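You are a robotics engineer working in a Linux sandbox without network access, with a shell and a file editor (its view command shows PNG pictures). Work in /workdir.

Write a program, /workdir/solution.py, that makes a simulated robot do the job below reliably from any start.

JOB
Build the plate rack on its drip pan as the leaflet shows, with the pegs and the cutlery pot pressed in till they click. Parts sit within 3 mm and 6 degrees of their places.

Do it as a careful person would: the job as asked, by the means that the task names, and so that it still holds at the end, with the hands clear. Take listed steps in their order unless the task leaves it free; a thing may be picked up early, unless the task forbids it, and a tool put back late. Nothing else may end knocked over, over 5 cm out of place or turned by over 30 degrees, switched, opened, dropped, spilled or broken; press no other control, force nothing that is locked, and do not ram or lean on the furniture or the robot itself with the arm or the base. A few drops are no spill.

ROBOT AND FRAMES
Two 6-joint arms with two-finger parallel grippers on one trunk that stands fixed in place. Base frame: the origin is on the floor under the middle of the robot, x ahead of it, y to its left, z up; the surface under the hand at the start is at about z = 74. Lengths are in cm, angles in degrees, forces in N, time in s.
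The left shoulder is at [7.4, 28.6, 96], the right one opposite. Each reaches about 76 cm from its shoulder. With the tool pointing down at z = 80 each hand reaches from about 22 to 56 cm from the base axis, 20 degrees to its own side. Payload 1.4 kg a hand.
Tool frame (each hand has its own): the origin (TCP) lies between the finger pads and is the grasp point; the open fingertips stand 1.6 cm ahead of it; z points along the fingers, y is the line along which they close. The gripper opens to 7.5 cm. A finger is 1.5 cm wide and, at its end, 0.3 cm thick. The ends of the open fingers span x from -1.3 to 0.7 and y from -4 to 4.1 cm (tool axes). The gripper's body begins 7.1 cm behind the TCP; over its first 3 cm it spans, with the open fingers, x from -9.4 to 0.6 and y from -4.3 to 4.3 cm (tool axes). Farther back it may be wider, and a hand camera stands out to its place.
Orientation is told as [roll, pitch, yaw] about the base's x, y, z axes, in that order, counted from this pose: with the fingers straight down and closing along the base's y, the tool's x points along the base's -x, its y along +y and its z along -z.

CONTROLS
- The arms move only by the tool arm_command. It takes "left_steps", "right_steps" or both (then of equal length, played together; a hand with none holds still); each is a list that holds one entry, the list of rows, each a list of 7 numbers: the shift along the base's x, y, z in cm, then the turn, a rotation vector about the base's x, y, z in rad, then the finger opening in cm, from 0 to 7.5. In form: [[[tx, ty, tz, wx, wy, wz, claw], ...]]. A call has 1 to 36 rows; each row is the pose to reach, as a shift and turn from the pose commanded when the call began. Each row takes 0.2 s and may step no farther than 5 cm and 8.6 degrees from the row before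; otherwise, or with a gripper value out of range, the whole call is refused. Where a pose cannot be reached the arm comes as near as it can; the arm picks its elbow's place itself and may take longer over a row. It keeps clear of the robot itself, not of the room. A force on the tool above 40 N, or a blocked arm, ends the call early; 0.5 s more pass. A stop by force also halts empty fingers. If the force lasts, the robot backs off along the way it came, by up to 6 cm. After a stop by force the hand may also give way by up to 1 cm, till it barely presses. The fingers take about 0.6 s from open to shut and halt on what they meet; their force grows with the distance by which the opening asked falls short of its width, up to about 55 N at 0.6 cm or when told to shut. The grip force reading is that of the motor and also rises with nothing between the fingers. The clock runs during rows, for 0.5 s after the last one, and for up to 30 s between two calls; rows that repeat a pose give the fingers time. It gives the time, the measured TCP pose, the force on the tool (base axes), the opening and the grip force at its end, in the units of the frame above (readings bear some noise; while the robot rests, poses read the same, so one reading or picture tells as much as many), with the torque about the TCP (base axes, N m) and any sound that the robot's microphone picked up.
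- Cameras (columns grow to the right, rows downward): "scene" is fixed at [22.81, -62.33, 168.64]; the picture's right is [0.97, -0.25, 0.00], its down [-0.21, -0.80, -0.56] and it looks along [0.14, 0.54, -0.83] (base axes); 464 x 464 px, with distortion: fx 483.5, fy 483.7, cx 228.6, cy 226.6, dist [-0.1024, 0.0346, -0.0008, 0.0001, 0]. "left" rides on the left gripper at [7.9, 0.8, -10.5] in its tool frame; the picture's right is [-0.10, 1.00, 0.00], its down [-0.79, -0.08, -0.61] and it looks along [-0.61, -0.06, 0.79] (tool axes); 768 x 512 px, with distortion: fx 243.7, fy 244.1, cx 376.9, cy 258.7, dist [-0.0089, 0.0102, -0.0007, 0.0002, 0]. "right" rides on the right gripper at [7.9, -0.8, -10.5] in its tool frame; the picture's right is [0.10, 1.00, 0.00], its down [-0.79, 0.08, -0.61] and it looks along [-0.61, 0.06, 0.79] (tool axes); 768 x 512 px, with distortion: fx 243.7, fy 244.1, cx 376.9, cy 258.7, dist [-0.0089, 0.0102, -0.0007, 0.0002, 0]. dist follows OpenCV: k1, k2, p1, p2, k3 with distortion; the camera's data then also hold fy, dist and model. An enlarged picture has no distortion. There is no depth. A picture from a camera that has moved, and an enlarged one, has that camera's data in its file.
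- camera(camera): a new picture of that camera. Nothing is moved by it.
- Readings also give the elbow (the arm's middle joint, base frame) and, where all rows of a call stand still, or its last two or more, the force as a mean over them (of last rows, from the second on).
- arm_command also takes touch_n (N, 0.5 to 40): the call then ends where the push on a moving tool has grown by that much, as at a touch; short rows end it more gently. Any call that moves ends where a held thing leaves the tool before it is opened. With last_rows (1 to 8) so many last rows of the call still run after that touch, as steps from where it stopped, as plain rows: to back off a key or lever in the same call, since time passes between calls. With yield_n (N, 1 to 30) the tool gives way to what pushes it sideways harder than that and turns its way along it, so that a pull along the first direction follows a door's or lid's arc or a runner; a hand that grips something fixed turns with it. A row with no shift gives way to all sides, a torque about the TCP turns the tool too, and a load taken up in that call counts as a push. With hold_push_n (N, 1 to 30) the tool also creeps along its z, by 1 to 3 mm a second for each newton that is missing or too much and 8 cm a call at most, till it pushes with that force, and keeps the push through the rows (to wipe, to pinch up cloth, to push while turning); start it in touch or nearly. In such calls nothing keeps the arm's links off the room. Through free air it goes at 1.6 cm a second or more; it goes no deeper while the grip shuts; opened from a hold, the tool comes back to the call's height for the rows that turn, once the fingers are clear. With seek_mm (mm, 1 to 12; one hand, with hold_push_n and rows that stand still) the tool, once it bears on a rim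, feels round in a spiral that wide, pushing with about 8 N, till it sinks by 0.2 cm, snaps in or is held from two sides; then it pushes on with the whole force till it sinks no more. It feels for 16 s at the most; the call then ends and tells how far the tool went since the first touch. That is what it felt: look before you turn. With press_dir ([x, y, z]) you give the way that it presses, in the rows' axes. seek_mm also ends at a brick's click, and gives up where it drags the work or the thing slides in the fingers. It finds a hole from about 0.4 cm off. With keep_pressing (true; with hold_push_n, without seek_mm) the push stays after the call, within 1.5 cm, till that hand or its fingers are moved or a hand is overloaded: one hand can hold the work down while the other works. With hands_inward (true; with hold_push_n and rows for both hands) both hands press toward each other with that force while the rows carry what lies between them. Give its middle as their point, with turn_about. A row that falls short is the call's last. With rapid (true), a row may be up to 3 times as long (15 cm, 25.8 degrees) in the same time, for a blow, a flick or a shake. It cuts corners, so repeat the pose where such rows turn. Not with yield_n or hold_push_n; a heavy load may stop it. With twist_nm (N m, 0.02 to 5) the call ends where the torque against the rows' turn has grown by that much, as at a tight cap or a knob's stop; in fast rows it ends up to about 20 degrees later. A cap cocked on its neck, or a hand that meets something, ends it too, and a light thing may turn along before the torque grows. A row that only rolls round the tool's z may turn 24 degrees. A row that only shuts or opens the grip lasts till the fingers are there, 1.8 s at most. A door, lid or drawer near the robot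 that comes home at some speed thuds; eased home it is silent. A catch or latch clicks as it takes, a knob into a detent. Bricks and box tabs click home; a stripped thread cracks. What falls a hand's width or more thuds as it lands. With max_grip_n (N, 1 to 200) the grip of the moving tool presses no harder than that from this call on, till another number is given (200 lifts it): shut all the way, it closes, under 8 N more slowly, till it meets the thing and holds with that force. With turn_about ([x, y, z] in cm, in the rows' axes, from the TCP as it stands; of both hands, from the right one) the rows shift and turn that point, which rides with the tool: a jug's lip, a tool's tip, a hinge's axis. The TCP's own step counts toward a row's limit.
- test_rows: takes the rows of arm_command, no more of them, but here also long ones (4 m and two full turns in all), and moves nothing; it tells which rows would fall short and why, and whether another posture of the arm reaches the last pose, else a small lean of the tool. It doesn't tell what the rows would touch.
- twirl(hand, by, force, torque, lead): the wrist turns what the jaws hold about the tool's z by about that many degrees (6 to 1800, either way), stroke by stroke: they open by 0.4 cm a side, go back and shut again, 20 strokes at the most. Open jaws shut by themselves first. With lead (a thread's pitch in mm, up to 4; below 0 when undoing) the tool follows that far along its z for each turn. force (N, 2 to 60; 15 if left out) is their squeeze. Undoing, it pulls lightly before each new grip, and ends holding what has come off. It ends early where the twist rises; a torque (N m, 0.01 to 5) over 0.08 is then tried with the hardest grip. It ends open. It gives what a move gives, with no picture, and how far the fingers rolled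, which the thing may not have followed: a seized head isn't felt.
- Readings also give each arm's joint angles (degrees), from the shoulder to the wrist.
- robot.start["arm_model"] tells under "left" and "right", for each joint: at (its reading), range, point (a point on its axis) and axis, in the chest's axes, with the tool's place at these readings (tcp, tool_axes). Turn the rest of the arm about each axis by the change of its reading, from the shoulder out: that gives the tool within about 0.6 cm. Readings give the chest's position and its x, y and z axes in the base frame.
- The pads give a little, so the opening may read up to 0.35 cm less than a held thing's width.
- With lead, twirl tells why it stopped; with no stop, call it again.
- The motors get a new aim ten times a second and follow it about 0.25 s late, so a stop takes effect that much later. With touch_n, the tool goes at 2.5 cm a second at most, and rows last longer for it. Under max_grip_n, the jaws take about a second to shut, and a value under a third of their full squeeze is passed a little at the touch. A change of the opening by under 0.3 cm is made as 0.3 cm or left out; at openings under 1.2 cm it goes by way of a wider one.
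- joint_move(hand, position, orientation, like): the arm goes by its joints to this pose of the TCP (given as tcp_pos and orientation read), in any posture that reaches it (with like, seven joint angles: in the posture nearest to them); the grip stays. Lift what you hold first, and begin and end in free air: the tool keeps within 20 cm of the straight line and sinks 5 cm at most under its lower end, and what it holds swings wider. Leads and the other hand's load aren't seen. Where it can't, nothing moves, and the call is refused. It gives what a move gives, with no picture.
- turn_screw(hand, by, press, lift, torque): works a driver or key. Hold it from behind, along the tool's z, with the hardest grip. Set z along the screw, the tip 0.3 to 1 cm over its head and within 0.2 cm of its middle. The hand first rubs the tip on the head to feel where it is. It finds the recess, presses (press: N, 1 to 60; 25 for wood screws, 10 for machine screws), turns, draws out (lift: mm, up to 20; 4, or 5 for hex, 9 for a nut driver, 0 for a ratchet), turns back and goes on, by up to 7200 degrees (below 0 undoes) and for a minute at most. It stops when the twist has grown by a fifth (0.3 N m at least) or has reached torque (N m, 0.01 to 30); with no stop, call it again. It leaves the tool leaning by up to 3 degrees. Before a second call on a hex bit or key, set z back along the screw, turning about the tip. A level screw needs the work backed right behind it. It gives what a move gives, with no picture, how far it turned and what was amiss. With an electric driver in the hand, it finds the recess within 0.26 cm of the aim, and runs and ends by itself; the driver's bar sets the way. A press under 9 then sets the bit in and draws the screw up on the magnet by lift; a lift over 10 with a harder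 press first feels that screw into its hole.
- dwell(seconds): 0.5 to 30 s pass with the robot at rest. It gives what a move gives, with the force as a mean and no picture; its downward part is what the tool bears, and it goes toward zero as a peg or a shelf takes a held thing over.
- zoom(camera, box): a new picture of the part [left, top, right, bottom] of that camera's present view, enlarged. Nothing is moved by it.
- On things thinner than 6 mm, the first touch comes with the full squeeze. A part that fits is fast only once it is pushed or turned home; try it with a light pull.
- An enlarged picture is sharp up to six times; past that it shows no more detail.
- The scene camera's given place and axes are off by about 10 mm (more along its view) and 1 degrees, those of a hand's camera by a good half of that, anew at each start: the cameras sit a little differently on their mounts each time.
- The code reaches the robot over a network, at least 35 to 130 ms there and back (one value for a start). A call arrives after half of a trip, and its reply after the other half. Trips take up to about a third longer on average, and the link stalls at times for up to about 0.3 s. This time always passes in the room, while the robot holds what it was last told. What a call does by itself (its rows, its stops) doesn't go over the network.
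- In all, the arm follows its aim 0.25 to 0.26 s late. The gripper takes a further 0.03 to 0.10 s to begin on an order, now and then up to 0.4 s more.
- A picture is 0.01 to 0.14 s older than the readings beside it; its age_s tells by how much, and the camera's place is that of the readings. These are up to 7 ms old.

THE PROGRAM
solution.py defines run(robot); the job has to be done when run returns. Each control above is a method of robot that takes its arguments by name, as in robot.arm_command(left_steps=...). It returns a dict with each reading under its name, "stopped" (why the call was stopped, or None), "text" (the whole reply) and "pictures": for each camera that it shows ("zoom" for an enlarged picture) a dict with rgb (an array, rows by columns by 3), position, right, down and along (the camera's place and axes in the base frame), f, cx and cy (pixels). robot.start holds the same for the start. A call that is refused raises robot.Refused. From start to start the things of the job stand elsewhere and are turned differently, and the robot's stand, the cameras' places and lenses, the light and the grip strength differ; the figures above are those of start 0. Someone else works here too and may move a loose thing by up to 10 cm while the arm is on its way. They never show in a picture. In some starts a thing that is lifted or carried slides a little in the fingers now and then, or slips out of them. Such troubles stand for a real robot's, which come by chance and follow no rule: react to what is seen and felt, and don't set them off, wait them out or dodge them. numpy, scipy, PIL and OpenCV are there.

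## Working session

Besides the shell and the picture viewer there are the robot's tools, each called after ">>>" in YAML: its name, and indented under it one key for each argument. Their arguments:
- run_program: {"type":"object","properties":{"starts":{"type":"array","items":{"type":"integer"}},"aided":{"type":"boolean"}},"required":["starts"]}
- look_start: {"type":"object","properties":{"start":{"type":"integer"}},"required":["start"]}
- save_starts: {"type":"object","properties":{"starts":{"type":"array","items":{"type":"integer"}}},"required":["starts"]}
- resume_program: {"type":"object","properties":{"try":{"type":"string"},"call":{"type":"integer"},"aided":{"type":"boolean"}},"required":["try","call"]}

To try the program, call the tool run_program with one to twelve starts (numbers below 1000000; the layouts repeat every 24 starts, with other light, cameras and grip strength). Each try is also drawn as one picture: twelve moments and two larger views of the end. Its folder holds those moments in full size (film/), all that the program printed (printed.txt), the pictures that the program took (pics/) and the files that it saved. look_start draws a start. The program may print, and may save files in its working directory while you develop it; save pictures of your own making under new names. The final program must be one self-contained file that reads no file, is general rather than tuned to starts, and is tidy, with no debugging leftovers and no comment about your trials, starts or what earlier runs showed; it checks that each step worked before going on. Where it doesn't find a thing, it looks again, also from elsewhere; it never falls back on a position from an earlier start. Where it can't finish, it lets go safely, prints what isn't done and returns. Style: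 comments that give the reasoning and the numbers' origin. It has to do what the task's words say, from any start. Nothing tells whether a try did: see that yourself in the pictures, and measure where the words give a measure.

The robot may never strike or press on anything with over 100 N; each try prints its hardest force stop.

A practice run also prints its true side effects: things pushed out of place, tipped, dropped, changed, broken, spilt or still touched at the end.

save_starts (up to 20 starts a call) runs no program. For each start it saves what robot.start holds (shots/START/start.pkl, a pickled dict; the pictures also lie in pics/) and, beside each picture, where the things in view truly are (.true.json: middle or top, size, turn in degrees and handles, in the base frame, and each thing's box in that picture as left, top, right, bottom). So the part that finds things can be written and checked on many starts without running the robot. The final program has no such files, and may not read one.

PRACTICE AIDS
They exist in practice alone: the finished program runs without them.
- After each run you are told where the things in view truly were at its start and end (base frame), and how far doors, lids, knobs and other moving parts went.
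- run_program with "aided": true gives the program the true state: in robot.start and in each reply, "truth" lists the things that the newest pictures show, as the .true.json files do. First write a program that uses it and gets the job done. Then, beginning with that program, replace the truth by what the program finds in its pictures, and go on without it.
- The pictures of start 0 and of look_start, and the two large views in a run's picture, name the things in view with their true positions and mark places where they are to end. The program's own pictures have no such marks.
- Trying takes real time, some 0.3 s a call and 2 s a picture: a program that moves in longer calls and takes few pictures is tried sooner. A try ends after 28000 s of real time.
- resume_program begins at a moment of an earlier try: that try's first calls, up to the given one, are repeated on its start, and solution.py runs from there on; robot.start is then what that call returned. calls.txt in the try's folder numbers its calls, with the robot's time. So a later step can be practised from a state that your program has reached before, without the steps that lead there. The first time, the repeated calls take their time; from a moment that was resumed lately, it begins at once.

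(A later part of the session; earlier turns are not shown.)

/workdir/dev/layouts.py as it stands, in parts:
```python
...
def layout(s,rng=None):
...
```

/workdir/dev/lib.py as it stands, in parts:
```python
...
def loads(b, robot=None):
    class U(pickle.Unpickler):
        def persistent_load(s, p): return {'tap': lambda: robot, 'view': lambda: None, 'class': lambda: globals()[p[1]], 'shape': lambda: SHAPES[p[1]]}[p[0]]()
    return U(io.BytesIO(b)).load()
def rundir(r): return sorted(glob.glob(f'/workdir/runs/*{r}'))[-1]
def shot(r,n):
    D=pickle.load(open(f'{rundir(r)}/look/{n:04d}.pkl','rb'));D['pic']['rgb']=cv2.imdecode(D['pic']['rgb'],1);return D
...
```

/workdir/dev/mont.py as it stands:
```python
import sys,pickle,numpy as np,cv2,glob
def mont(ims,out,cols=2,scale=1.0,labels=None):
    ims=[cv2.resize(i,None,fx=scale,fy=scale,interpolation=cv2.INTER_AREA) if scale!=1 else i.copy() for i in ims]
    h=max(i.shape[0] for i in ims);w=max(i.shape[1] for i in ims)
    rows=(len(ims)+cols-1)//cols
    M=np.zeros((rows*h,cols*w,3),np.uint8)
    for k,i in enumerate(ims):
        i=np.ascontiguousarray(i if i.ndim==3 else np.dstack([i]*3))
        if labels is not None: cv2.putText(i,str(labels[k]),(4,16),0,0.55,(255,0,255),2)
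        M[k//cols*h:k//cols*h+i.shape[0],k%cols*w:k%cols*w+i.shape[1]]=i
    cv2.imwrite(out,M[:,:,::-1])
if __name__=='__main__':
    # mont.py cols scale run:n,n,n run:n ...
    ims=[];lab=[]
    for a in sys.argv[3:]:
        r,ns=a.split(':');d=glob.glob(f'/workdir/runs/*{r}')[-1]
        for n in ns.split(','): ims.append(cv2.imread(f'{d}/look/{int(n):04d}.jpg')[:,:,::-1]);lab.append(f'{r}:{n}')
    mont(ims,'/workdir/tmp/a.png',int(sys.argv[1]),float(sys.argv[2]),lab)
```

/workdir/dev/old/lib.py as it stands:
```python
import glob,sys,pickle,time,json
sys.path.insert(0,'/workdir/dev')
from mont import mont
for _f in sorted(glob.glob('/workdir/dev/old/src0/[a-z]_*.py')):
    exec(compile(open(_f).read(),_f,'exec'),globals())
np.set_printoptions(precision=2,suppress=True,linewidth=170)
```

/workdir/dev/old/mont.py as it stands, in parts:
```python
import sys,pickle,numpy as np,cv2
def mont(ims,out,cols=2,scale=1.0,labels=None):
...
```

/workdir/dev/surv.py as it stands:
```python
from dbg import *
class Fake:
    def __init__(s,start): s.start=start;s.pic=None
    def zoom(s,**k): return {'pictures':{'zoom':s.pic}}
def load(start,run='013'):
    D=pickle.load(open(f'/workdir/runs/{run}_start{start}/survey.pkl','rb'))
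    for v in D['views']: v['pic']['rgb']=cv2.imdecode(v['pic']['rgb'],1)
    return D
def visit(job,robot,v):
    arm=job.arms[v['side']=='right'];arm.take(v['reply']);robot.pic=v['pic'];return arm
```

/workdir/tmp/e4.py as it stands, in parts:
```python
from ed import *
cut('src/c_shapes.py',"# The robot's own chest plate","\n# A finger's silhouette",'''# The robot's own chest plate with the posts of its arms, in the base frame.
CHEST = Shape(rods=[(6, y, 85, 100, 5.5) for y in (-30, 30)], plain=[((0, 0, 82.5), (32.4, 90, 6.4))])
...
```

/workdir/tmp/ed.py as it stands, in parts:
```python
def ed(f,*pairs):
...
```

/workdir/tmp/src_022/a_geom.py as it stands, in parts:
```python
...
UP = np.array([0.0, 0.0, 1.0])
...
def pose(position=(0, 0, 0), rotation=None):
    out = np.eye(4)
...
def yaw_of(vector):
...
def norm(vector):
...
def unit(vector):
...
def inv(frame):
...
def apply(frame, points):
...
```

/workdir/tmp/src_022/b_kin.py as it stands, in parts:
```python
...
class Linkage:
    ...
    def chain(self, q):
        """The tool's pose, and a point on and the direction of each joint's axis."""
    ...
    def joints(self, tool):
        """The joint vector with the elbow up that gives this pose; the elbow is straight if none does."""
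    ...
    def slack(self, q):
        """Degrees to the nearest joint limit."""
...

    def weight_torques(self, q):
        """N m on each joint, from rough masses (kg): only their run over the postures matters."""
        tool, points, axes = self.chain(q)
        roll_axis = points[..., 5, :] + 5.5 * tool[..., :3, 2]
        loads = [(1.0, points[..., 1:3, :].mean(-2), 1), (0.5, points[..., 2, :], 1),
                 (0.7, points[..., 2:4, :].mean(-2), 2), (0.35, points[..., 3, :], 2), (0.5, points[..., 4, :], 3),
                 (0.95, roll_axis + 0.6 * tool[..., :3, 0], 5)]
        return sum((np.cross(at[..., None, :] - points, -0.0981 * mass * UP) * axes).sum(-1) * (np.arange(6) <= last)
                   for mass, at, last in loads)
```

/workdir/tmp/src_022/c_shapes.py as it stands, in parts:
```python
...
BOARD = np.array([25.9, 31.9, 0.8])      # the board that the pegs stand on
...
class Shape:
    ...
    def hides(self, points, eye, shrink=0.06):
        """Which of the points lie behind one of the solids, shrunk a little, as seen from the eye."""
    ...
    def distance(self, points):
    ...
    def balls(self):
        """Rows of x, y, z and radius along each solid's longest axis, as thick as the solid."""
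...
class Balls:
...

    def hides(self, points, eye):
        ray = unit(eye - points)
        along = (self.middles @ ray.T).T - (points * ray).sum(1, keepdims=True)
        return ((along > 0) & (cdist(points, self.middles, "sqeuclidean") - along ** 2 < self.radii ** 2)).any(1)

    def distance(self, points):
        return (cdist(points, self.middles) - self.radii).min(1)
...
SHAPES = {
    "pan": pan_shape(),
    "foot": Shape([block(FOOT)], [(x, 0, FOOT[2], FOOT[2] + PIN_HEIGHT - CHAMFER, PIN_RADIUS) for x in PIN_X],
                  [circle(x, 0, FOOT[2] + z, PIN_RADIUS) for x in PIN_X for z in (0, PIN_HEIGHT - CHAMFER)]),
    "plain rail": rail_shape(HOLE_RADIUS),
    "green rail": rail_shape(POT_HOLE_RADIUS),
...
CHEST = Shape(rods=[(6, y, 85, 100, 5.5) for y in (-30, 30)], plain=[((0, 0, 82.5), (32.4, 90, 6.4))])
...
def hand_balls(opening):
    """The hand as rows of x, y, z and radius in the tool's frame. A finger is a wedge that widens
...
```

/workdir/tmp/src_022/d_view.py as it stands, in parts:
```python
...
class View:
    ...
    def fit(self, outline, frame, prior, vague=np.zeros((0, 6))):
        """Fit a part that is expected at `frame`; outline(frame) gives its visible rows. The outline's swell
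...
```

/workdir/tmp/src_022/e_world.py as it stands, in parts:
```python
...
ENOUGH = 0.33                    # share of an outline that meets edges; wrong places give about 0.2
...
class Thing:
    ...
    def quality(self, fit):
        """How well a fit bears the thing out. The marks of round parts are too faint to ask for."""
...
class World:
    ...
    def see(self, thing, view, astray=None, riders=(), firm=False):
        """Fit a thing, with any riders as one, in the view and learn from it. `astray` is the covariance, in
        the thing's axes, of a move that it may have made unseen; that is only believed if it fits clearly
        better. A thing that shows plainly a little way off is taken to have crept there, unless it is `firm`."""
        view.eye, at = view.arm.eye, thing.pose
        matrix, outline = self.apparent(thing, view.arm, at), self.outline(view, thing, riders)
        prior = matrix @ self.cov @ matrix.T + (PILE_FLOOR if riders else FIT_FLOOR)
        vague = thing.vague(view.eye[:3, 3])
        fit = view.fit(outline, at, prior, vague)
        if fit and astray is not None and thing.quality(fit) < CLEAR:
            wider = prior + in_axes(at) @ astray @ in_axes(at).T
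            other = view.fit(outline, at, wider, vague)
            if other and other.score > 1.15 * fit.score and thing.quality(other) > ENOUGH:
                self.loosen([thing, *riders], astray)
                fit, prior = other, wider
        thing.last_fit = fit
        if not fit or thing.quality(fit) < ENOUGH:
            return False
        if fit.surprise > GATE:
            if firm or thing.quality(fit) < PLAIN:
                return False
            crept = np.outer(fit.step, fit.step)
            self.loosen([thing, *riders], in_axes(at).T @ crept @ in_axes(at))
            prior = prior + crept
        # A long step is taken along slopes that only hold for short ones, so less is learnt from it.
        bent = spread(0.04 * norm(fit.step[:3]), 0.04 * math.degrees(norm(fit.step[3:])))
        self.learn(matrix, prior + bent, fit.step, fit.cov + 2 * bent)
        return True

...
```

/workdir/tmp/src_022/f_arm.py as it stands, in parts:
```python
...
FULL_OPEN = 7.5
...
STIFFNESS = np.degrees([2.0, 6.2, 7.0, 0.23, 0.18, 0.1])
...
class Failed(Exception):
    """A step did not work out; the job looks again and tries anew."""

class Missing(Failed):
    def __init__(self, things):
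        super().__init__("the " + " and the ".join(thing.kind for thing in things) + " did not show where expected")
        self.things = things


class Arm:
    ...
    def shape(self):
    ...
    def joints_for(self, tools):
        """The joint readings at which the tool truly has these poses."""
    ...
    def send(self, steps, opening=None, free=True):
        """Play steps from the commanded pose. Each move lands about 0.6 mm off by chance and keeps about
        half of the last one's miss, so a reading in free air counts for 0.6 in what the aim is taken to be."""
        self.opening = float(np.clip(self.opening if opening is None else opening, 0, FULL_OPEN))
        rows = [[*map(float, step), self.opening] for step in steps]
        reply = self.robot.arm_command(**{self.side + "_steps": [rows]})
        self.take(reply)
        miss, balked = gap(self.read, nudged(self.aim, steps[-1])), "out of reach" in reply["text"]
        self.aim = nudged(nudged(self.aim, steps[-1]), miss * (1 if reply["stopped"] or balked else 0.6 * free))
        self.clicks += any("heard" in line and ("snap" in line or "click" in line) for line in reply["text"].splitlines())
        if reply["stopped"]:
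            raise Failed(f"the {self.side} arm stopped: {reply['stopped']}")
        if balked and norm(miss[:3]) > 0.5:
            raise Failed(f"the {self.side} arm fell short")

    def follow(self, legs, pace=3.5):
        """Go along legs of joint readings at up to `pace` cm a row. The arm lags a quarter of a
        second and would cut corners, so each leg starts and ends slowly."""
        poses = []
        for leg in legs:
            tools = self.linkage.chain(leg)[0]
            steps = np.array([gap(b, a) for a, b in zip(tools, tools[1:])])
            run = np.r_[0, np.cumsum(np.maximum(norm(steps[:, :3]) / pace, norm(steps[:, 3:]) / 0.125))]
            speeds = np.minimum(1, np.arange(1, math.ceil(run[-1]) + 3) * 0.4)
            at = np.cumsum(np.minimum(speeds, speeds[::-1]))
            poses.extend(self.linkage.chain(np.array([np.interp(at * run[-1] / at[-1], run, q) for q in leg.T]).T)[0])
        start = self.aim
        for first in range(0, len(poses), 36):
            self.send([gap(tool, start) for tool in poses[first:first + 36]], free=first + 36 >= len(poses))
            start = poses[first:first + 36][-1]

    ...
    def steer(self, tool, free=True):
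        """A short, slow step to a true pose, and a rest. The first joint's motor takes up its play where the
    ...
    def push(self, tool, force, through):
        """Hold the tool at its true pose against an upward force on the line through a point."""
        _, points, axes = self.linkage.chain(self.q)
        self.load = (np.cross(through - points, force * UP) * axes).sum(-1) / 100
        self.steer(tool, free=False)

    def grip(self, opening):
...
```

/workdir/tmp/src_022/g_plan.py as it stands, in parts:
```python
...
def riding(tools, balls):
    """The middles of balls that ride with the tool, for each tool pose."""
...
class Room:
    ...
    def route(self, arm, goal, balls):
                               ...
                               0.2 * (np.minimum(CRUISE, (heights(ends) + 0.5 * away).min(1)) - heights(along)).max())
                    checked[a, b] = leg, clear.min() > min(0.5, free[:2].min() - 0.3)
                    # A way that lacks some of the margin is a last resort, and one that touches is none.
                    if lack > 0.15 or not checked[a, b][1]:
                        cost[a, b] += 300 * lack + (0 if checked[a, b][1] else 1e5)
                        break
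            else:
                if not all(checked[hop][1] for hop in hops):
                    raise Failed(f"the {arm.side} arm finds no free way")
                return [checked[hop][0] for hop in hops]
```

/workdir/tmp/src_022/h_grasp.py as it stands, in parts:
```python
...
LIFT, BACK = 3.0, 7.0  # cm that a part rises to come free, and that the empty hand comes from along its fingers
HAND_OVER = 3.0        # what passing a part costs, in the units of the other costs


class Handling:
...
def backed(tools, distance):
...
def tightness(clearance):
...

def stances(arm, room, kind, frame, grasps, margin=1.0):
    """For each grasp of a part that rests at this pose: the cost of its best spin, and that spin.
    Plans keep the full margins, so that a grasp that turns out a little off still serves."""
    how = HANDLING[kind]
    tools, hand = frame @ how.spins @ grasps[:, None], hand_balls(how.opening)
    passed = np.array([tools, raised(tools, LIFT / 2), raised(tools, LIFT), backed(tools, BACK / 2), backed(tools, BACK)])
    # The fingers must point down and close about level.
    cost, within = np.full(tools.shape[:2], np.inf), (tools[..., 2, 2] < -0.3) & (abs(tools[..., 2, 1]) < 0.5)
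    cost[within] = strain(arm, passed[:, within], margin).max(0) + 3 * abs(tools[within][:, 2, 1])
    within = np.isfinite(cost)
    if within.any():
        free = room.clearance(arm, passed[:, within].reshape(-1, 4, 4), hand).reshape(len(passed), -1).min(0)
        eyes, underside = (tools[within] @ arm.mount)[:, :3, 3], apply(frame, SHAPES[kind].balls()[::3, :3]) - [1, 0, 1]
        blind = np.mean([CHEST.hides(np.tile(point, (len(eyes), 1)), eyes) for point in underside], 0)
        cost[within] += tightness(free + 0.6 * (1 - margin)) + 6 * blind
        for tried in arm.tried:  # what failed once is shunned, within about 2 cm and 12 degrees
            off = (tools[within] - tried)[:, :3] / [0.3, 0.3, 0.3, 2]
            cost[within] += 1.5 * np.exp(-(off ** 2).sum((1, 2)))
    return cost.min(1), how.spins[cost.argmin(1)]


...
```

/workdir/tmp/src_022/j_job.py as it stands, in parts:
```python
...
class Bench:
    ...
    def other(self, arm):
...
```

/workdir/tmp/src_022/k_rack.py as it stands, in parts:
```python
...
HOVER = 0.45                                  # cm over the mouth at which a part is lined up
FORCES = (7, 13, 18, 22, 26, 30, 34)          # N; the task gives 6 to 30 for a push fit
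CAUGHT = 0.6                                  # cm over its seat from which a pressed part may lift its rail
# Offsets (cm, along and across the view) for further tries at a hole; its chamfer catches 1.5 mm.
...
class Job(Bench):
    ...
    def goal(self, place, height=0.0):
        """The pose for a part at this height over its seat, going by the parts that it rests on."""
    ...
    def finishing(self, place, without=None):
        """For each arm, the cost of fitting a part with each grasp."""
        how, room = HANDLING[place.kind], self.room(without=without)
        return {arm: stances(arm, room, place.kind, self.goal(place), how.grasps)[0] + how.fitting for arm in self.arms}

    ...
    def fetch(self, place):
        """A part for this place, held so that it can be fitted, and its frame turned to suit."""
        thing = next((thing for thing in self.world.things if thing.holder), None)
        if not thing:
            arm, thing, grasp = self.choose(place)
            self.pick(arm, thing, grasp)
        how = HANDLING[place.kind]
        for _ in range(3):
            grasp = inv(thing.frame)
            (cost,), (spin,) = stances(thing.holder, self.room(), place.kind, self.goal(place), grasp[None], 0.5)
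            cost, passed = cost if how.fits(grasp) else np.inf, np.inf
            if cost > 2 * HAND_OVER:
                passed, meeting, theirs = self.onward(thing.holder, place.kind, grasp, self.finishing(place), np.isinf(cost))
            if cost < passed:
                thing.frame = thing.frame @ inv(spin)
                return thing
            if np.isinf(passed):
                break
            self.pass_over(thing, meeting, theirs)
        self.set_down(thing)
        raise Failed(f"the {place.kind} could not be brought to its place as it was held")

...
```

```bash
cd /workdir/tmp && cat ed.py && cat > e30.py <<'EOF'
from ed import *
# --- arm
ed('f_arm','''class Missing(Failed):''','''class Unreachable(Failed):
    """A move was not made, or not all of it, but nothing was touched."""


class Missing(Failed):''',
'''        if reply["stopped"]:
            raise Failed(f"the {self.side} arm stopped: {reply['stopped']}")
        if balked and norm(miss[:3]) > 0.5:
            raise Failed(f"the {self.side} arm fell short")
''','''        if reply["stopped"]:
            self.load = np.zeros(6)  # the robot has backed off
            raise Failed(f"the {self.side} arm stopped: {reply['stopped']}")
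        if balked and norm(miss[:3]) > 0.5:
            raise Unreachable(f"the {self.side} arm fell short")
''',
'''        poses = []
        for leg in legs:
''','''        poses = []
        for leg in [np.r_[[self.linkage.joints(self.aim)], legs[0][1:]], *legs[1:]]:
''',
'''        _, points, axes = self.linkage.chain(self.q)
        self.load = (np.cross(through - points, force * UP) * axes).sum(-1) / 100
        self.steer(tool, free=False)
''','''        before, self.load = self.load, self.linkage.push_torques(self.q, force, through)
        try:
            self.steer(tool, free=False)
        except Unreachable:  # the aim did not get there, so the springs are at least as taut as before
            self.load, self.aim = before, self.linkage.chain(self.q - before / STIFFNESS)[0]
            raise
''')
ed('b_kin','''    def weight_torques(self, q):''','''    def push_torques(self, q, force, through):
        """N m on each joint from an upward force (N) on the line through a point."""
        _, points, axes = self.chain(q)
        return (np.cross(through - points, force * UP) * axes).sum(-1) / 100

    def weight_torques(self, q):''')
ed('g_plan','raise Failed(f"the {arm.side} arm finds no free way")','raise Unreachable(f"the {arm.side} arm finds no free way")')
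# --- shapes
ed('c_shapes','''    def hides(self, points, eye):
        ray = unit(eye - points)
        along = (self.middles @ ray.T).T - (points * ray).sum(1, keepdims=True)
        return ((along > 0) & (cdist(points, self.middles, "sqeuclidean") - along ** 2 < self.radii ** 2)).any(1)
''','''    def hides(self, points, eye):
        """Which of the points lie behind a ball, widened by 3.5 mm to close the gaps between the balls."""
        ray = unit(eye - points)
        along = (self.middles @ ray.T).T - (points * ray).sum(1, keepdims=True)
        return ((along > 0) & (cdist(points, self.middles, "sqeuclidean") - along ** 2 < (self.radii + 0.35) ** 2)).any(1)
''')
ed('e_world','''            if other and other.score > 1.15 * fit.score and thing.quality(other) > ENOUGH:''',
'''            if other and other.score > 1.15 * fit.score and other.support > fit.support and thing.quality(other) > ENOUGH:''')
# --- grasps
ed('h_grasp','''def stances(arm, room, kind, frame, grasps, margin=1.0):
    """For each grasp of a part that rests at this pose: the cost of its best spin, and that spin.
    Plans keep the full margins, so that a grasp that turns out a little off still serves."""
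''','''def blindness(arm, tools, points):
    """A cost for the share of a part's points that the chest hides from the hand's camera; inf
    if it hides the table at the fingertips as they come in or when they are there."""
    eyes = (np.array([tools, backed(tools, BACK)]) @ arm.mount)[..., :3, 3]
    hidden = np.mean([CHEST.hides(np.tile(point - [1, 0, 1], (len(tools), 1)), eyes[0]) for point in points], 0)
    return np.where(np.any([CHEST.hides(tools[:, :3, 3] - [1.5, 0, 2.5], eye) for eye in eyes], 0), np.inf, 6 * hidden)


def pushing_aims(arm, tools, force, through):
    """The joint readings to command for a push. With a leaning hand they aim several cm beyond its pose."""
    q = arm.joints_for(tools)
    return q - arm.linkage.push_torques(q, force, through) / STIFFNESS


def feebleness(arm, tools, through):
    """A cost for each of the hardest pushes that the robot would decline, its aim being in the chest or out of range."""
    aims, hand = np.array([pushing_aims(arm, tools, force, through) for force in FORCES[-3:]]), hand_balls(FULL_OPEN)[-8:]
    points = riding(arm.linkage.chain(aims)[0], hand)
    free = (CHEST.distance(points.reshape(-1, 3)).reshape(points.shape[:-1]) - hand[:, 3]).min(-1)
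    return [8, 2, 0.5] @ ((free < 1) | (arm.linkage.slack(aims) < 0))


def stances(arm, room, kind, frame, grasps, margin=1.0, pressed=False):
    """For each grasp of a part that rests at this pose: the cost of its best spin, and that spin.
    Plans keep the full margins, so that a grasp that turns out a little off still serves."""
''','''        eyes, underside = (tools[within] @ arm.mount)[:, :3, 3], apply(frame, SHAPES[kind].balls()[::3, :3]) - [1, 0, 1]
        blind = np.mean([CHEST.hides(np.tile(point, (len(eyes), 1)), eyes) for point in underside], 0)
        cost[within] += tightness(free + 0.6 * (1 - margin)) + 6 * blind
''','''        cost[within] += tightness(free + 0.6 * (1 - margin)) + blindness(arm, tools[within], apply(frame, SHAPES[kind].balls()[::3, :3]))
        if pressed:
            cost[within] += feebleness(arm, tools[within], frame[:3, 3])
''',
'''HAND_OVER = 3.0        # what passing a part costs, in the units of the other costs
''','''HAND_OVER = 3.0        # what passing a part costs, in the units of the other costs
FORCES = (7, 13, 18, 22, 26, 30, 34)  # N to press with, one after the other; the task gives 6 to 30 for a push fit
''')
ed('k_rack','''FORCES = (7, 13, 18, 22, 26, 30, 34)          # N; the task gives 6 to 30 for a push fit
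''','',
'''stances(arm, room, place.kind, self.goal(place), how.grasps)[0] + how.fitting for arm in self.arms}''',
'''stances(arm, room, place.kind, self.goal(place), how.grasps, pressed=place.pressed)[0] + how.fitting
                for arm in self.arms}''',
'''self.goal(place), grasp[None], 0.5)''','''self.goal(place), grasp[None], 0.5, place.pressed)''')
EOF
python e30.py; grep -n "balk\|reach" ../runs/022_start29/log.txt ../runs/022_start34/log.txt | cut -c1-400 | head -20
```

```text
def ed(f,*pairs):
    p='/workdir/'+f;s=open(p).read()
    for a,b in zip(pairs[::2],pairs[1::2]):
        assert s.count(a)==1,(f,s.count(a),a)
        s=s.replace(a,b)
    open(p,'w').write(s)
def cut(f,a,b,new):
    """replace from marker a up to (not including) marker b (None = end)"""
    p='/workdir/'+f;s=open(p).read();assert s.count(a)==1,(f,s.count(a),a)
    i=s.index(a);j=s.index(b,i) if b else len(s)
    open(p,'w').write(s[:i]+new+s[j:])
../runs/022_start29/log.txt:792:  [778] STOP/SOUND None ["right hand out of reach, approached as far as the arm can: row 5 (row 5: the arm would meet the robot's body; short by 0.4 cm and 1.0 degrees)", 'heard: snap']
../runs/022_start34/log.txt:750:  [674] STOP/SOUND None ["right hand out of reach, approached as far as the arm can: row 5 (row 5: the arm would meet the robot's body; short by 0.5 cm and 1.0 degrees)"]
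../runs/022_start34/log.txt:754:  [676] STOP/SOUND None ["right hand out of reach, approached as far as the arm can: row 4 (row 4: the arm would meet the robot's body; short by 0.6 cm and 1.0 degrees)", 'heard: snap']Traceback (most recent call last):
  File "/workdir/tmp/e30.py", line 3, in <module>
    ed('f_arm','''class Missing(Failed):''','''class Unreachable(Failed):
    ~~^^^^^^^^^^^^^^^^^^^^^^^^^^^^^^^^^^^^^^^^^^^^^^^^^^^^^^^^^^^^^^^^^^^
        """A move was not made, or not all of it, but nothing was touched."""
        ^^^^^^^^^^^^^^^^^^^^^^^^^^^^^^^^^^^^^^^^^^^^^^^^^^^^^^^^^^^^^^^^^^^^^
    ...<26 lines>...
                raise
                ^^^^^
    ''')
    ^^^^
  File "/workdir/tmp/ed.py", line 2, in ed
    p='/workdir/'+f;s=open(p).read()
                      ~~~~^^^
FileNotFoundError: [Errno 2] No such file or directory: '/workdir/f_arm'
```

```bash
cd /workdir && cat dev/lib.py dev/relook.py dev/barerr.py; dev/lg 022_start30 225 245
```

```text
import glob,sys,pickle,time,json,io,os
sys.path.insert(0,'/workdir/dev')
from mont import mont
for _f in sorted(glob.glob('/workdir/src/[a-z]_*.py')):
    exec(compile(open(_f).read(),_f,'exec'),globals())
np.set_printoptions(precision=2,suppress=True,linewidth=190)
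def loads(b, robot=None):
    class U(pickle.Unpickler):
        def persistent_load(s, p): return {'tap': lambda: robot, 'view': lambda: None, 'class': lambda: globals()[p[1]], 'shape': lambda: SHAPES[p[1]]}[p[0]]()
    return U(io.BytesIO(b)).load()
def rundir(r): return sorted(glob.glob(f'/workdir/runs/*{r}'))[-1]
def shot(r,n):
    D=pickle.load(open(f'{rundir(r)}/look/{n:04d}.pkl','rb'));D['pic']['rgb']=cv2.imdecode(D['pic']['rgb'],1);return D
Shape.ceiling=np.inf;Arm.tried=();Thing.collar=None
from dbg import *
class Fake:
    def __init__(s): s.pic=None
    def zoom(s,**k): return {'pictures':{'zoom':s.pic}}
def relook(run,n,verbose=True):
    D=shot(run,n);robot=Fake();robot.pic=D['pic'];job=loads(D['pre'],robot);arm=[a for a in job.arms if a.side==D['side']][0]
    place=next((p for p in job.places if not p.thing),None);load=job.held(arm)
    def off(): return job.offsets(place,load).round(2).tolist() if load and place and load.kind==place.kind else ''
    see=World.see;pic=Arm.picture
    def see2(self,thing,view,astray=None,riders=(),firm=False):
        ok=see(self,thing,view,astray,riders,firm);f=thing.last_fit
        if f and verbose: print(f'   {"RK" if riders else thing.kind:10} {"+" if ok else "-"}{f.support*100:.0f}/{f.marks*100:.0f} n{len(f.met)}',deg(f.step),'sd',deg(np.sqrt(np.diag(f.cov))),off())
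        return ok
    def pic2(self,box):
        v=pic(self,box);verbose and print('   picture',off());return v
    World.see=see2;Arm.picture=pic2
    a,k=loads(D['args']);watched=[t for t in job.world.things for w in (a[1] if len(a)>1 else ()) if t.kind==w.kind and norm(t.frame-w.frame).max()<1e-6]
    verbose and print(n,'before',off());job.look(arm,a[0],watched,**k);World.see=see;Arm.picture=pic
    return job,arm
if __name__=='__main__':
    for n in sys.argv[2].split(','): relook(sys.argv[1],int(n))
exec(open('/workdir/dev/lib.py').read())
r=sys.argv[1];a,b=map(int,sys.argv[2:4])
for f in sorted(glob.glob(rundir(r)+'/look/*.pkl')):
    n=int(f[-8:-4])
    if not a<=n<=b: continue
    D=pickle.load(open(f,'rb')); j=loads(D['post']);T=D['truth']
    pl=next((p for p in j.places if not p.thing),None)
    if not pl or pl.pressed or j.pan not in j.world.things: continue
    ths=[t for t in j.world.things if t.kind==pl.kind and t not in j.pan.riders]
    if not ths: continue
    t=min(ths,key=lambda t:norm(t.pose[:3,3]-j.goal(pl)[:3,3]))
    if norm(t.pose[:3,3]-j.goal(pl)[:3,3])>3: continue
    pan=[x for x in T if 'pan' in x['name']];tt=[x for x in T if pl.kind.split()[-1] in x['name']]
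    if not pan or not tt: continue
    c=apply(t.pose,(0,0,1.85 if pl.kind=='foot' else .89));x=min(tt,key=lambda x:norm(x['centre']-c))
    yaw=pan[0]['yaw']+(180 if abs(wrap(pan[0]['yaw']-yaw_of(j.pan.frame[:,0])))>90 else 0)
    g=apply(pl.local,(0,0,1.85 if pl.kind=='foot' else .89))
    lt=(np.array(x['centre'])-pan[0]['centre'])@yawed(yaw)+[0,0,.7]-g;le=apply(inv(j.pan.frame),c)-g
    print(n,pl.name,'H' if t.holder else ' ','true',lt,'tilt',x['tilt'],'est',le,'err',le-lt,'off',j.offsets(pl,t).round(2).tolist())
  [225] look l RK+82/80:0.12 pl+88/84:0.07 pl+82/77:0.11 pa+56/61:0.03 st+70/63:0.08 lo*+56/51:0.04
  [226] STOP/SOUND None ['heard: snap']
  [226] push 13 miss [-0.05 -0.   -0.4   0.18 -0.5   0.3 ] F [ 3.1  2.8 10.6]
  [227] steer* [-0.02 -0.04  0.05] -> [ 0.03  0.01 -0.02] F [-4.4 -3.4  1. ] play -0.06
  [227] push 0 miss [ 0.03  0.01 -0.02  0.16 -0.27  0.16] F [-4.4 -3.4  1. ]
   press -> True [[0.07, 0.04, -0.02]] tilt 0.3 F [-4.4 -3.4  1. ] 
   fit -> None [[0.07, 0.04, -0.02]] tilt 0.3 F  
[229] t316 fetch long peg in hole 2 of the back rail
[229] t316 choose long peg in hole 2 of the back rail
   choose -> (right long peg [0.  0.  7.5]z[-0.12  0.71 -0.69])  
[229] t316 pick right long peg [0.  0.  7.5]z[-0.12  0.71 -0.69]
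  [232] look r RK+72/72:0.19 pl+77/70:0.07 pl+82/82:0.02 fo+66/66:0.02 pa+70/74:0.01 st+64/52:0.09 lo+72/56:0.05
  [234] look r RK+63/69:0.10 pl+82/84:0.10 fo+61/61:0.01 pa+63/67:0.05 st+64/49:0.02 lo+74/52:0.02
  [235] steer [-0.24  0.12  0.33] -> [0.01 0.06 0.1 ] F [-1.3 -0.4  1.5] play 0.14
  [238] look r RK+65/72:0.15 pl+83/83:0.06 pa+69/72:0.04 st+61/46:0.01 lo*+72/68:0.02
   pick -> None inhand [-0.04  0.07  0.1   0.25  0.2   0.05] w 1.16 
   fetch -> long peg  
[238] t331 fit long peg in hole 2 of the back rail long peg
  [239] STOP/SOUND None ['heard: thud, thud']
  [240] look r RK+74/73:0.11 gr+77/77:0.05 pl+83/78:0.03 pl+78/76:0.02 fo+76/76:0.06 pa+73/73:0.01 lo*+75/67:0.01
[240] t335 post_witness long peg in hole 2 of the back rail long peg
   post_witness -> left [48.1 15.1 86.7]z[ 0.55 -0.53 -0.65] 
  [242] look l RK+85/87:0.16 pl+93/94:0.04 pl+86/85:0.03 st+67/58:0.08 lo*+59/58:0.12
  [244] look r RK+74/74:0.07 pl+85/82:0.03 pl+80/81:0.02 fo+63/63:0.02 pa+68/68:0.04 lo*+73/60:0.01
  [245] look l RK+85/87:0.07 pl+93/93:0.03 pl+85/83:0.05 st+68/58:0.04 lo*+74/71:0.11
```

```bash
cd /workdir/tmp && sed -i "s#p='/workdir/'+f;#p='/workdir/'+(f if '.' in f else 'src/'+f+'.py');#" ed.py && python e30.py && cd .. && cat > tmp/pot30.py <<'EOF'
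exec(open('/workdir/dev/lib.py').read())
for r in ('022_start30','021_start30'):
  try: fs=sorted(glob.glob(rundir(r)+'/look/*.pkl'))
  except Exception as e: print(r,e);continue
  for f in fs:
    n=int(f[-8:-4])
    if n<40 or n>260: continue
    D=pickle.load(open(f,'rb')); j=loads(D['post']);pot=[t for t in j.kit if t.kind=='pot'][0]
    if pot.last_fit: print(r,n,D['side'],pot.frame[:3,3],pot.frame[:3,2],'local',apply(inv(j.stand.frame),apply(pot.frame,(0,0,4.2))),round(pot.last_fit.support,2))
EOF
python tmp/pot30.py | awk 'NR%2==0' | head -40; ls runs | tail -14; cat runs/022_start30/printed.txt | head -30
```

```text
022_start30 101 right [ 33.35 -18.2   77.69] [ 0.79 -0.61 -0.  ] local [ -5.95 -14.35   3.73] 0.75
022_start30 123 right [ 33.33 -18.21  77.7 ] [ 0.79 -0.61 -0.  ] local [ -5.94 -14.38   3.74] 0.79
022_start30 135 left [ 33.33 -18.22  77.7 ] [ 0.79 -0.61 -0.  ] local [ -5.95 -14.38   3.74] 0.54
022_start30 144 left [ 33.33 -18.22  77.68] [ 0.79 -0.61  0.  ] local [ -5.94 -14.38   3.73] 0.6
021_start30 116 left [ 33.45 -17.82  77.68] [ 0.79 -0.61  0.  ] local [ -5.93 -14.32   3.72] 0.83
021_start30 129 left [ 33.44 -17.85  77.69] [ 0.79 -0.61 -0.  ] local [ -5.9  -14.31   3.74] 0.59
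021_start30 133 left [ 33.4  -17.81  77.72] [ 0.79 -0.61  0.  ] local [ -5.96 -14.36   3.77] 0.61
021_start30 138 left [ 33.39 -17.81  77.72] [ 0.79 -0.61  0.  ] local [ -5.96 -14.37   3.77] 0.59
021_start30 142 left [ 33.38 -17.8   77.72] [ 0.79 -0.61  0.  ] local [ -5.97 -14.38   3.77] 0.57
021_start30 153 left [ 33.37 -17.8   77.71] [ 0.79 -0.61  0.  ] local [ -5.97 -14.38   3.76] 0.48
019_start9
020_start5
021_start24
021_start26
021_start28
021_start29
021_start30
021_start34
022_start24
022_start26
022_start28
022_start29
022_start30
022_start34
right foot: the right foot is not seated
pot in hole 4 of the front rail: the pot did not show where expected
pot in hole 4 of the front rail: no hand can bring a pot to its place
pot in hole 4 of the front rail: no hand can bring a pot to its place
pot in hole 4 of the front rail: no hand can bring a pot to its place
pot in hole 4 of the front rail: no hand can bring a pot to its place
pot in hole 4 of the front rail: no hand can bring a pot to its place
pot in hole 4 of the front rail: no hand can bring a pot to its place
Not done: pot in hole 4 of the front rail
end 1303 calls 1762 s 52 min
```

```bash
cd /workdir && cat > tmp/m30.py <<'EOF'
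exec(open('/workdir/dev/lib.py').read())
ims=[]
for n in (101,144,207,232,234,238):
    try: D=shot('022_start30',n)
    except Exception as e: print(n,e); continue
    ims.append(cv2.resize(D['pic']['rgb'],(640,427)))
while len(ims)%2: ims.append(0*ims[0])
cv2.imwrite('/workdir/tmp/a.png',np.vstack([np.hstack(ims[i:i+2]) for i in range(0,len(ims),2)])[:,:,::-1])
EOF
python tmp/m30.py; ls runs/022_start30/film; ls runs/022_start30/look | grep jpg | sed -n 30,110p | tr '\n' ' '
```

```text
207 [Errno 2] No such file or directory: '/workdir/runs/022_start30/look/0207.pkl'
00_0s.png
01_79s.png
02_115s.png
03_180s.png
04_280s.png
05_434s.png
06_601s.png
07_827s.png
08_1020s.png
09_1256s.png
10_1470s.png
11_1762s.png
0066.jpg 0070.jpg 0072.jpg 0074.jpg 0076.jpg 0078.jpg 0080.jpg 0083.jpg 0085.jpg 0087.jpg 0089.jpg 0093.jpg 0097.jpg 0101.jpg 0104.jpg 0109.jpg 0111.jpg 0113.jpg 0115.jpg 0119.jpg 0123.jpg 0126.jpg 0128.jpg 0131.jpg 0133.jpg 0135.jpg 0137.jpg 0144.jpg 0148.jpg 0150.jpg 0152.jpg 0156.jpg 0158.jpg 0160.jpg 0162.jpg 0169.jpg 0173.jpg 0175.jpg 0177.jpg 0180.jpg 0182.jpg 0184.jpg 0186.jpg 0193.jpg 0197.jpg 0200.jpg 0202.jpg 0206.jpg 0208.jpg 0210.jpg 0212.jpg 0213.jpg 0215.jpg 0216.jpg 0221.jpg 0222.jpg 0224.jpg 0225.jpg 0232.jpg 0234.jpg 0238.jpg 0240.jpg 0242.jpg 0244.jpg 0245.jpg 0247.jpg 0248.jpg 0250.jpg 0251.jpg 0253.jpg 0254.jpg 0256.jpg 0257.jpg 0259.jpg 0260.jpg 0265.jpg 0266.jpg 0268.jpg 0269.jpg 0271.jpg 0272.jpg 
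```

View /workdir/runs/022_start30/film.png

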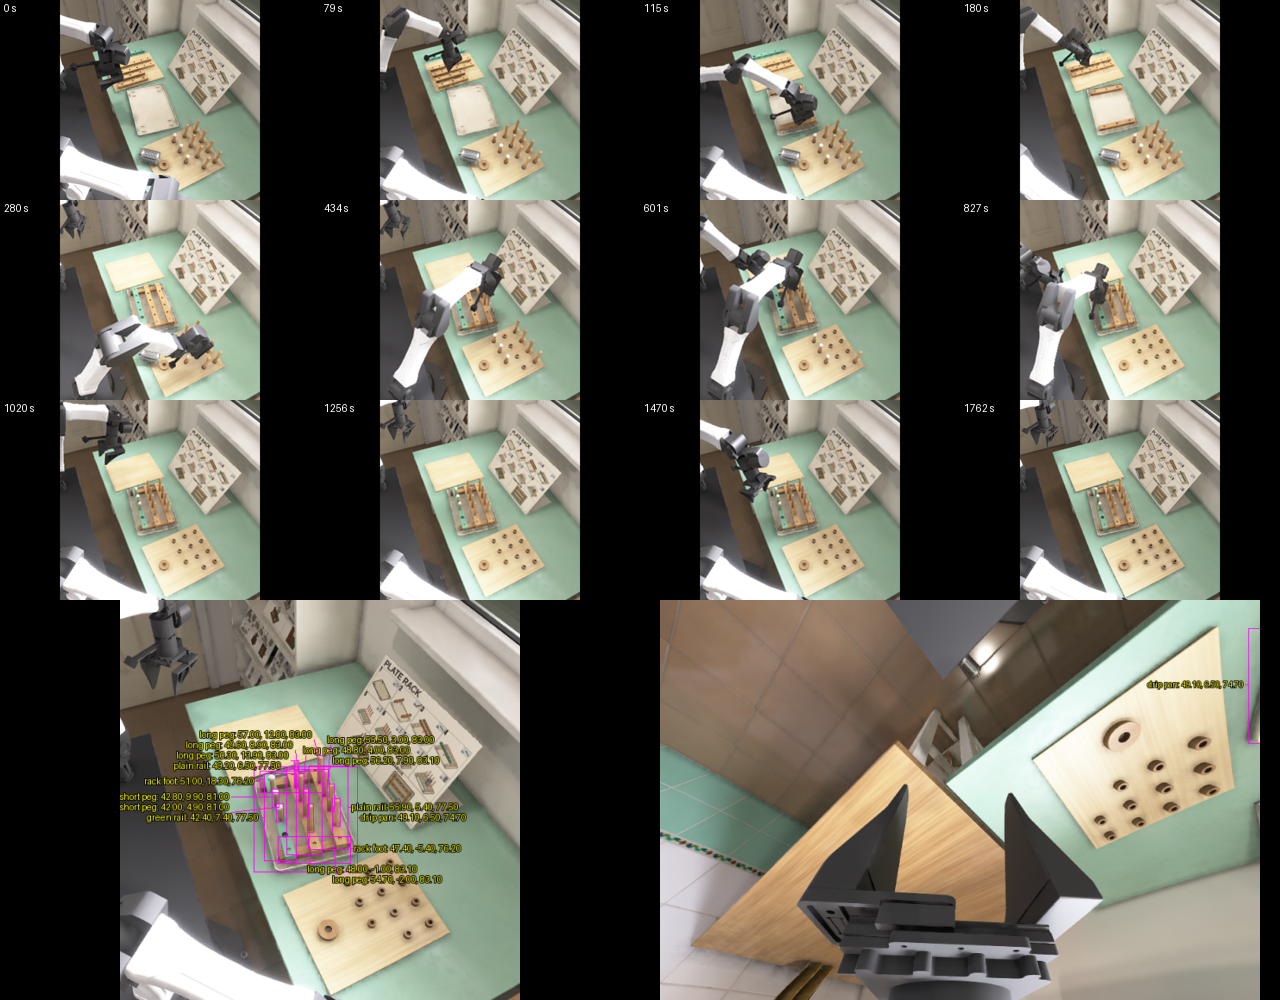

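```bash
cd /workdir && cat > tmp/pot30.py <<'EOF'
exec(open('/workdir/dev/lib.py').read())
for r in sys.argv[1:]:
  fs=sorted(glob.glob(rundir(r)+'/look/*.pkl'));last=None;print(r);ln=0
  for f in fs:
    n=int(f[-8:-4])
    if n<38: continue
    D=pickle.load(open(f,'rb')); j=loads(D['post']);pot=[t for t in j.kit if t.kind=='pot']
    if not pot or pot[0].holder: break
    pot=pot[0]
    if pot.last_fit and pot.last_fit.support>.45:
        c=apply(inv(j.stand.frame),apply(pot.frame,(0,0,4.2)))
        if last is None or norm(c-last)>.1 or n>ln+120: print('  ',n,D['side'],'local',c,'axis',j.stand.frame[:3,:3].T@pot.frame[:3,2],round(pot.last_fit.support,2),'stand',j.stand.frame[:3,3],round(yaw_of(j.stand.frame[:,0]),1));last=c;ln=n
EOF
python tmp/pot30.py 022_start24 022_start26 022_start28 022_start29 022_start34 021_start30; grep -i -n "board\|stand" runs/022_start30/*.txt | grep -v "^runs/022_start30/log" | head -5;  ls runs/022_start30
```

```text
022_start24
   96 left local [ 2.81 21.71  2.94] axis [ 0.4  -0.92 -0.  ] 0.45 stand [ 35.25 -30.88  73.97] -90.0
   217 right local [ 2.81 21.67  2.92] axis [ 0.4  -0.92 -0.  ] 0.64 stand [ 35.23 -30.89  73.95] -90.1
   339 right local [ 2.81 21.68  2.93] axis [ 0.4  -0.92 -0.  ] 0.62 stand [ 35.2  -31.05  73.94] -90.1
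   473 right local [ 2.82 21.68  2.93] axis [ 0.4  -0.92 -0.  ] 0.61 stand [ 35.23 -31.05  73.94] -90.1
   609 right local [ 2.82 21.69  2.93] axis [ 0.4  -0.92 -0.  ] 0.65 stand [ 35.26 -31.05  73.94] -90.0
022_start26
   43 left local [-29.48 -17.95   3.  ] axis [-0.95 -0.31  0.  ] 0.75 stand [ 40.29 -23.41  73.95] -94.3
   170 left local [-29.5  -17.98   3.  ] axis [-0.95 -0.32  0.  ] 0.64 stand [ 40.24 -23.48  73.96] -94.4
   567 left local [-29.5  -17.94   3.01] axis [-0.95 -0.32  0.  ] 0.67 stand [ 40.54 -23.38  73.96] -94.0
022_start28
   92 left local [-31.69 -13.26   3.01] axis [ 0.94 -0.34  0.  ] 0.83 stand [ 41.48 -17.66  73.96] -85.6
   402 left local [-31.7  -13.25   2.95] axis [ 0.94 -0.35  0.  ] 0.59 stand [ 41.44 -17.67  73.97] -85.6
   530 left local [-31.72 -13.19   2.99] axis [ 0.94 -0.35 -0.  ] 0.6 stand [ 41.4  -17.89  73.95] -85.6
022_start29
   70 left local [ 10.74 -11.21   3.66] axis [1.   0.04 0.  ] 0.6 stand [ 34.18 -25.92  73.97] -90.3
   142 right local [ 10.66 -11.23   3.75] axis [ 1.    0.04 -0.  ] 0.6 stand [ 34.17 -25.92  73.97] -90.3
   346 left local [ 10.67 -11.23   3.73] axis [ 1.    0.04 -0.  ] 0.61 stand [ 34.23 -25.99  73.97] -90.2
   741 right local [ 10.68 -10.67   3.77] axis [ 1.    0.04 -0.  ] 0.59 stand [ 34.41 -25.95  73.96] -90.0
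022_start34
   149 left local [13.97 -2.58  3.76] axis [ 0.86 -0.52  0.  ] 0.68 stand [ 40.14 -37.59  73.95] -91.3
   163 left local [13.89 -2.61  3.71] axis [ 0.86 -0.52 -0.  ] 0.63 stand [ 40.16 -37.59  73.95] -91.3
   635 right local [13.72 -3.02  3.72] axis [ 0.86 -0.52 -0.01] 0.65 stand [ 40.29 -37.54  73.95] -91.1
021_start30
   116 left local [ -5.93 -14.32   3.72] axis [0.64 0.77 0.  ] 0.83 stand [ 51.37 -25.62  73.96] -87.3
   548 right local [ -6.   -14.36   3.76] axis [0.64 0.77 0.  ] 0.75 stand [ 51.33 -25.68  73.95] -87.5
   590 left local [ -6.2  -14.09   3.56] axis [0.64 0.76 0.  ] 0.56 stand [ 51.34 -25.68  73.95] -87.5
   607 right local [ -6.27 -14.02   3.53] axis [0.64 0.76 0.  ] 0.48 stand [ 51.31 -25.69  73.95] -87.5
   630 right local [ -6.34 -14.05   3.62] axis [0.64 0.77 0.01] 0.63 stand [ 51.16 -25.77  73.96] -87.6
   752 left local [ -6.39 -14.04   3.66] axis [0.64 0.77 0.01] 0.71 stand [ 51.09 -25.76  73.95] -87.7
calls.pkl
calls.txt
film
film.png
log.txt
look
pics
printed.txt
snap
solution.py
```

```bash
cd /workdir/dev && cat > ../tmp/brink.py <<'EOF'
import sys; sys.path.insert(0,'/workdir/dev'); sys.argv=['x']
from layouts import *
for s in range(12):
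    j=layout(s);pot=j.kit[-1];L=inv(j.stand.frame)@pot.frame;c=apply(L,(0,0,2.9))
    print(s,'com',c,'axis',L[:3,2],'margin',(BOARD[:2]/2-abs(c[:2])).round(1),'world',apply(pot.frame,(0,0,2.9)),'stand',j.stand.frame[:2,3],round(yaw_of(j.stand.frame[:,0])))
EOF
python ../tmp/brink.py; cd ..; python - <<'EOF'
import cv2,numpy as np,glob
ims=[cv2.imread(glob.glob(f'/workdir/shots/{s}/pics/*scene.png')[0]) for s in range(12)]
cv2.imwrite('/workdir/tmp/a.png',np.vstack([np.hstack(ims[i:i+4]) for i in range(0,12,4)]))
EOF
```

```text
0 com [ 2.71 25.22  2.9 ] axis [ 0.39 -0.92 -0.  ] margin [10.2 -9.3] world [ 60.24 -33.71  76.9 ] stand [ 35.03 -31.  ] -90
1 com [-10.73  -9.73   3.7 ] axis [ 1.   -0.04  0.  ] margin [2.2 6.2] world [31.3  -8.95 77.7 ] stand [ 41.24 -19.49] -89
2 com [-28.76 -17.21   2.9 ] axis [-0.96 -0.29 -0.  ] margin [-15.8  -1.3] world [25.46  6.95 76.9 ] stand [ 40.64 -22.94] -94
3 com [16.81  6.63  2.9 ] axis [-0.16  0.99 -0.  ] margin [-3.9  9.3] world [ 51.65 -42.81  76.9 ] stand [ 45.03 -26.  ] -90
4 com [-32.47 -12.38   2.9 ] axis [ 0.94 -0.33 -0.  ] margin [-19.5   3.6] world [26.25 13.88 76.9 ] stand [ 41.31 -17.44] -85
5 com [  8.94 -11.21   3.7 ] axis [ 1.    0.07 -0.  ] margin [4.  4.7] world [ 23.7  -34.47  77.7 ] stand [ 34.85 -25.46] -90
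6 com [ -7.04 -14.49   3.7 ] axis [0.65 0.76 0.  ] margin [5.9 1.5] world [ 36.82 -19.73  77.7 ] stand [ 51.53 -26.29] -88
7 com [-5.65 -7.81  3.7 ] axis [-0.71  0.7  -0.  ] margin [7.3 8.1] world [ 43.72 -21.7   77.7 ] stand [ 51.45 -27.46] -91
8 com [  7.45 -13.1    3.7 ] axis [-0.02  1.   -0.  ] margin [5.5 2.8] world [ 37.62 -28.07  77.7 ] stand [ 50.88 -20.9 ] -91
9 com [8.68 0.18 3.7 ] axis [ 0.96  0.28 -0.  ] margin [ 4.3 15.8] world [ 45.54 -26.2   77.7 ] stand [ 45.71 -17.53] -92
10 com [13.1  -2.77  3.7 ] axis [ 0.89 -0.45 -0.  ] margin [-0.1 13.2] world [ 38.05 -50.64  77.7 ] stand [ 41.08 -37.6 ] -91
11 com [ 7.07 -9.09  3.7 ] axis [-0.4  -0.92  0.  ] margin [5.9 6.9] world [ 35.94 -28.07  77.7 ] stand [ 45.03 -21.  ] -90
```

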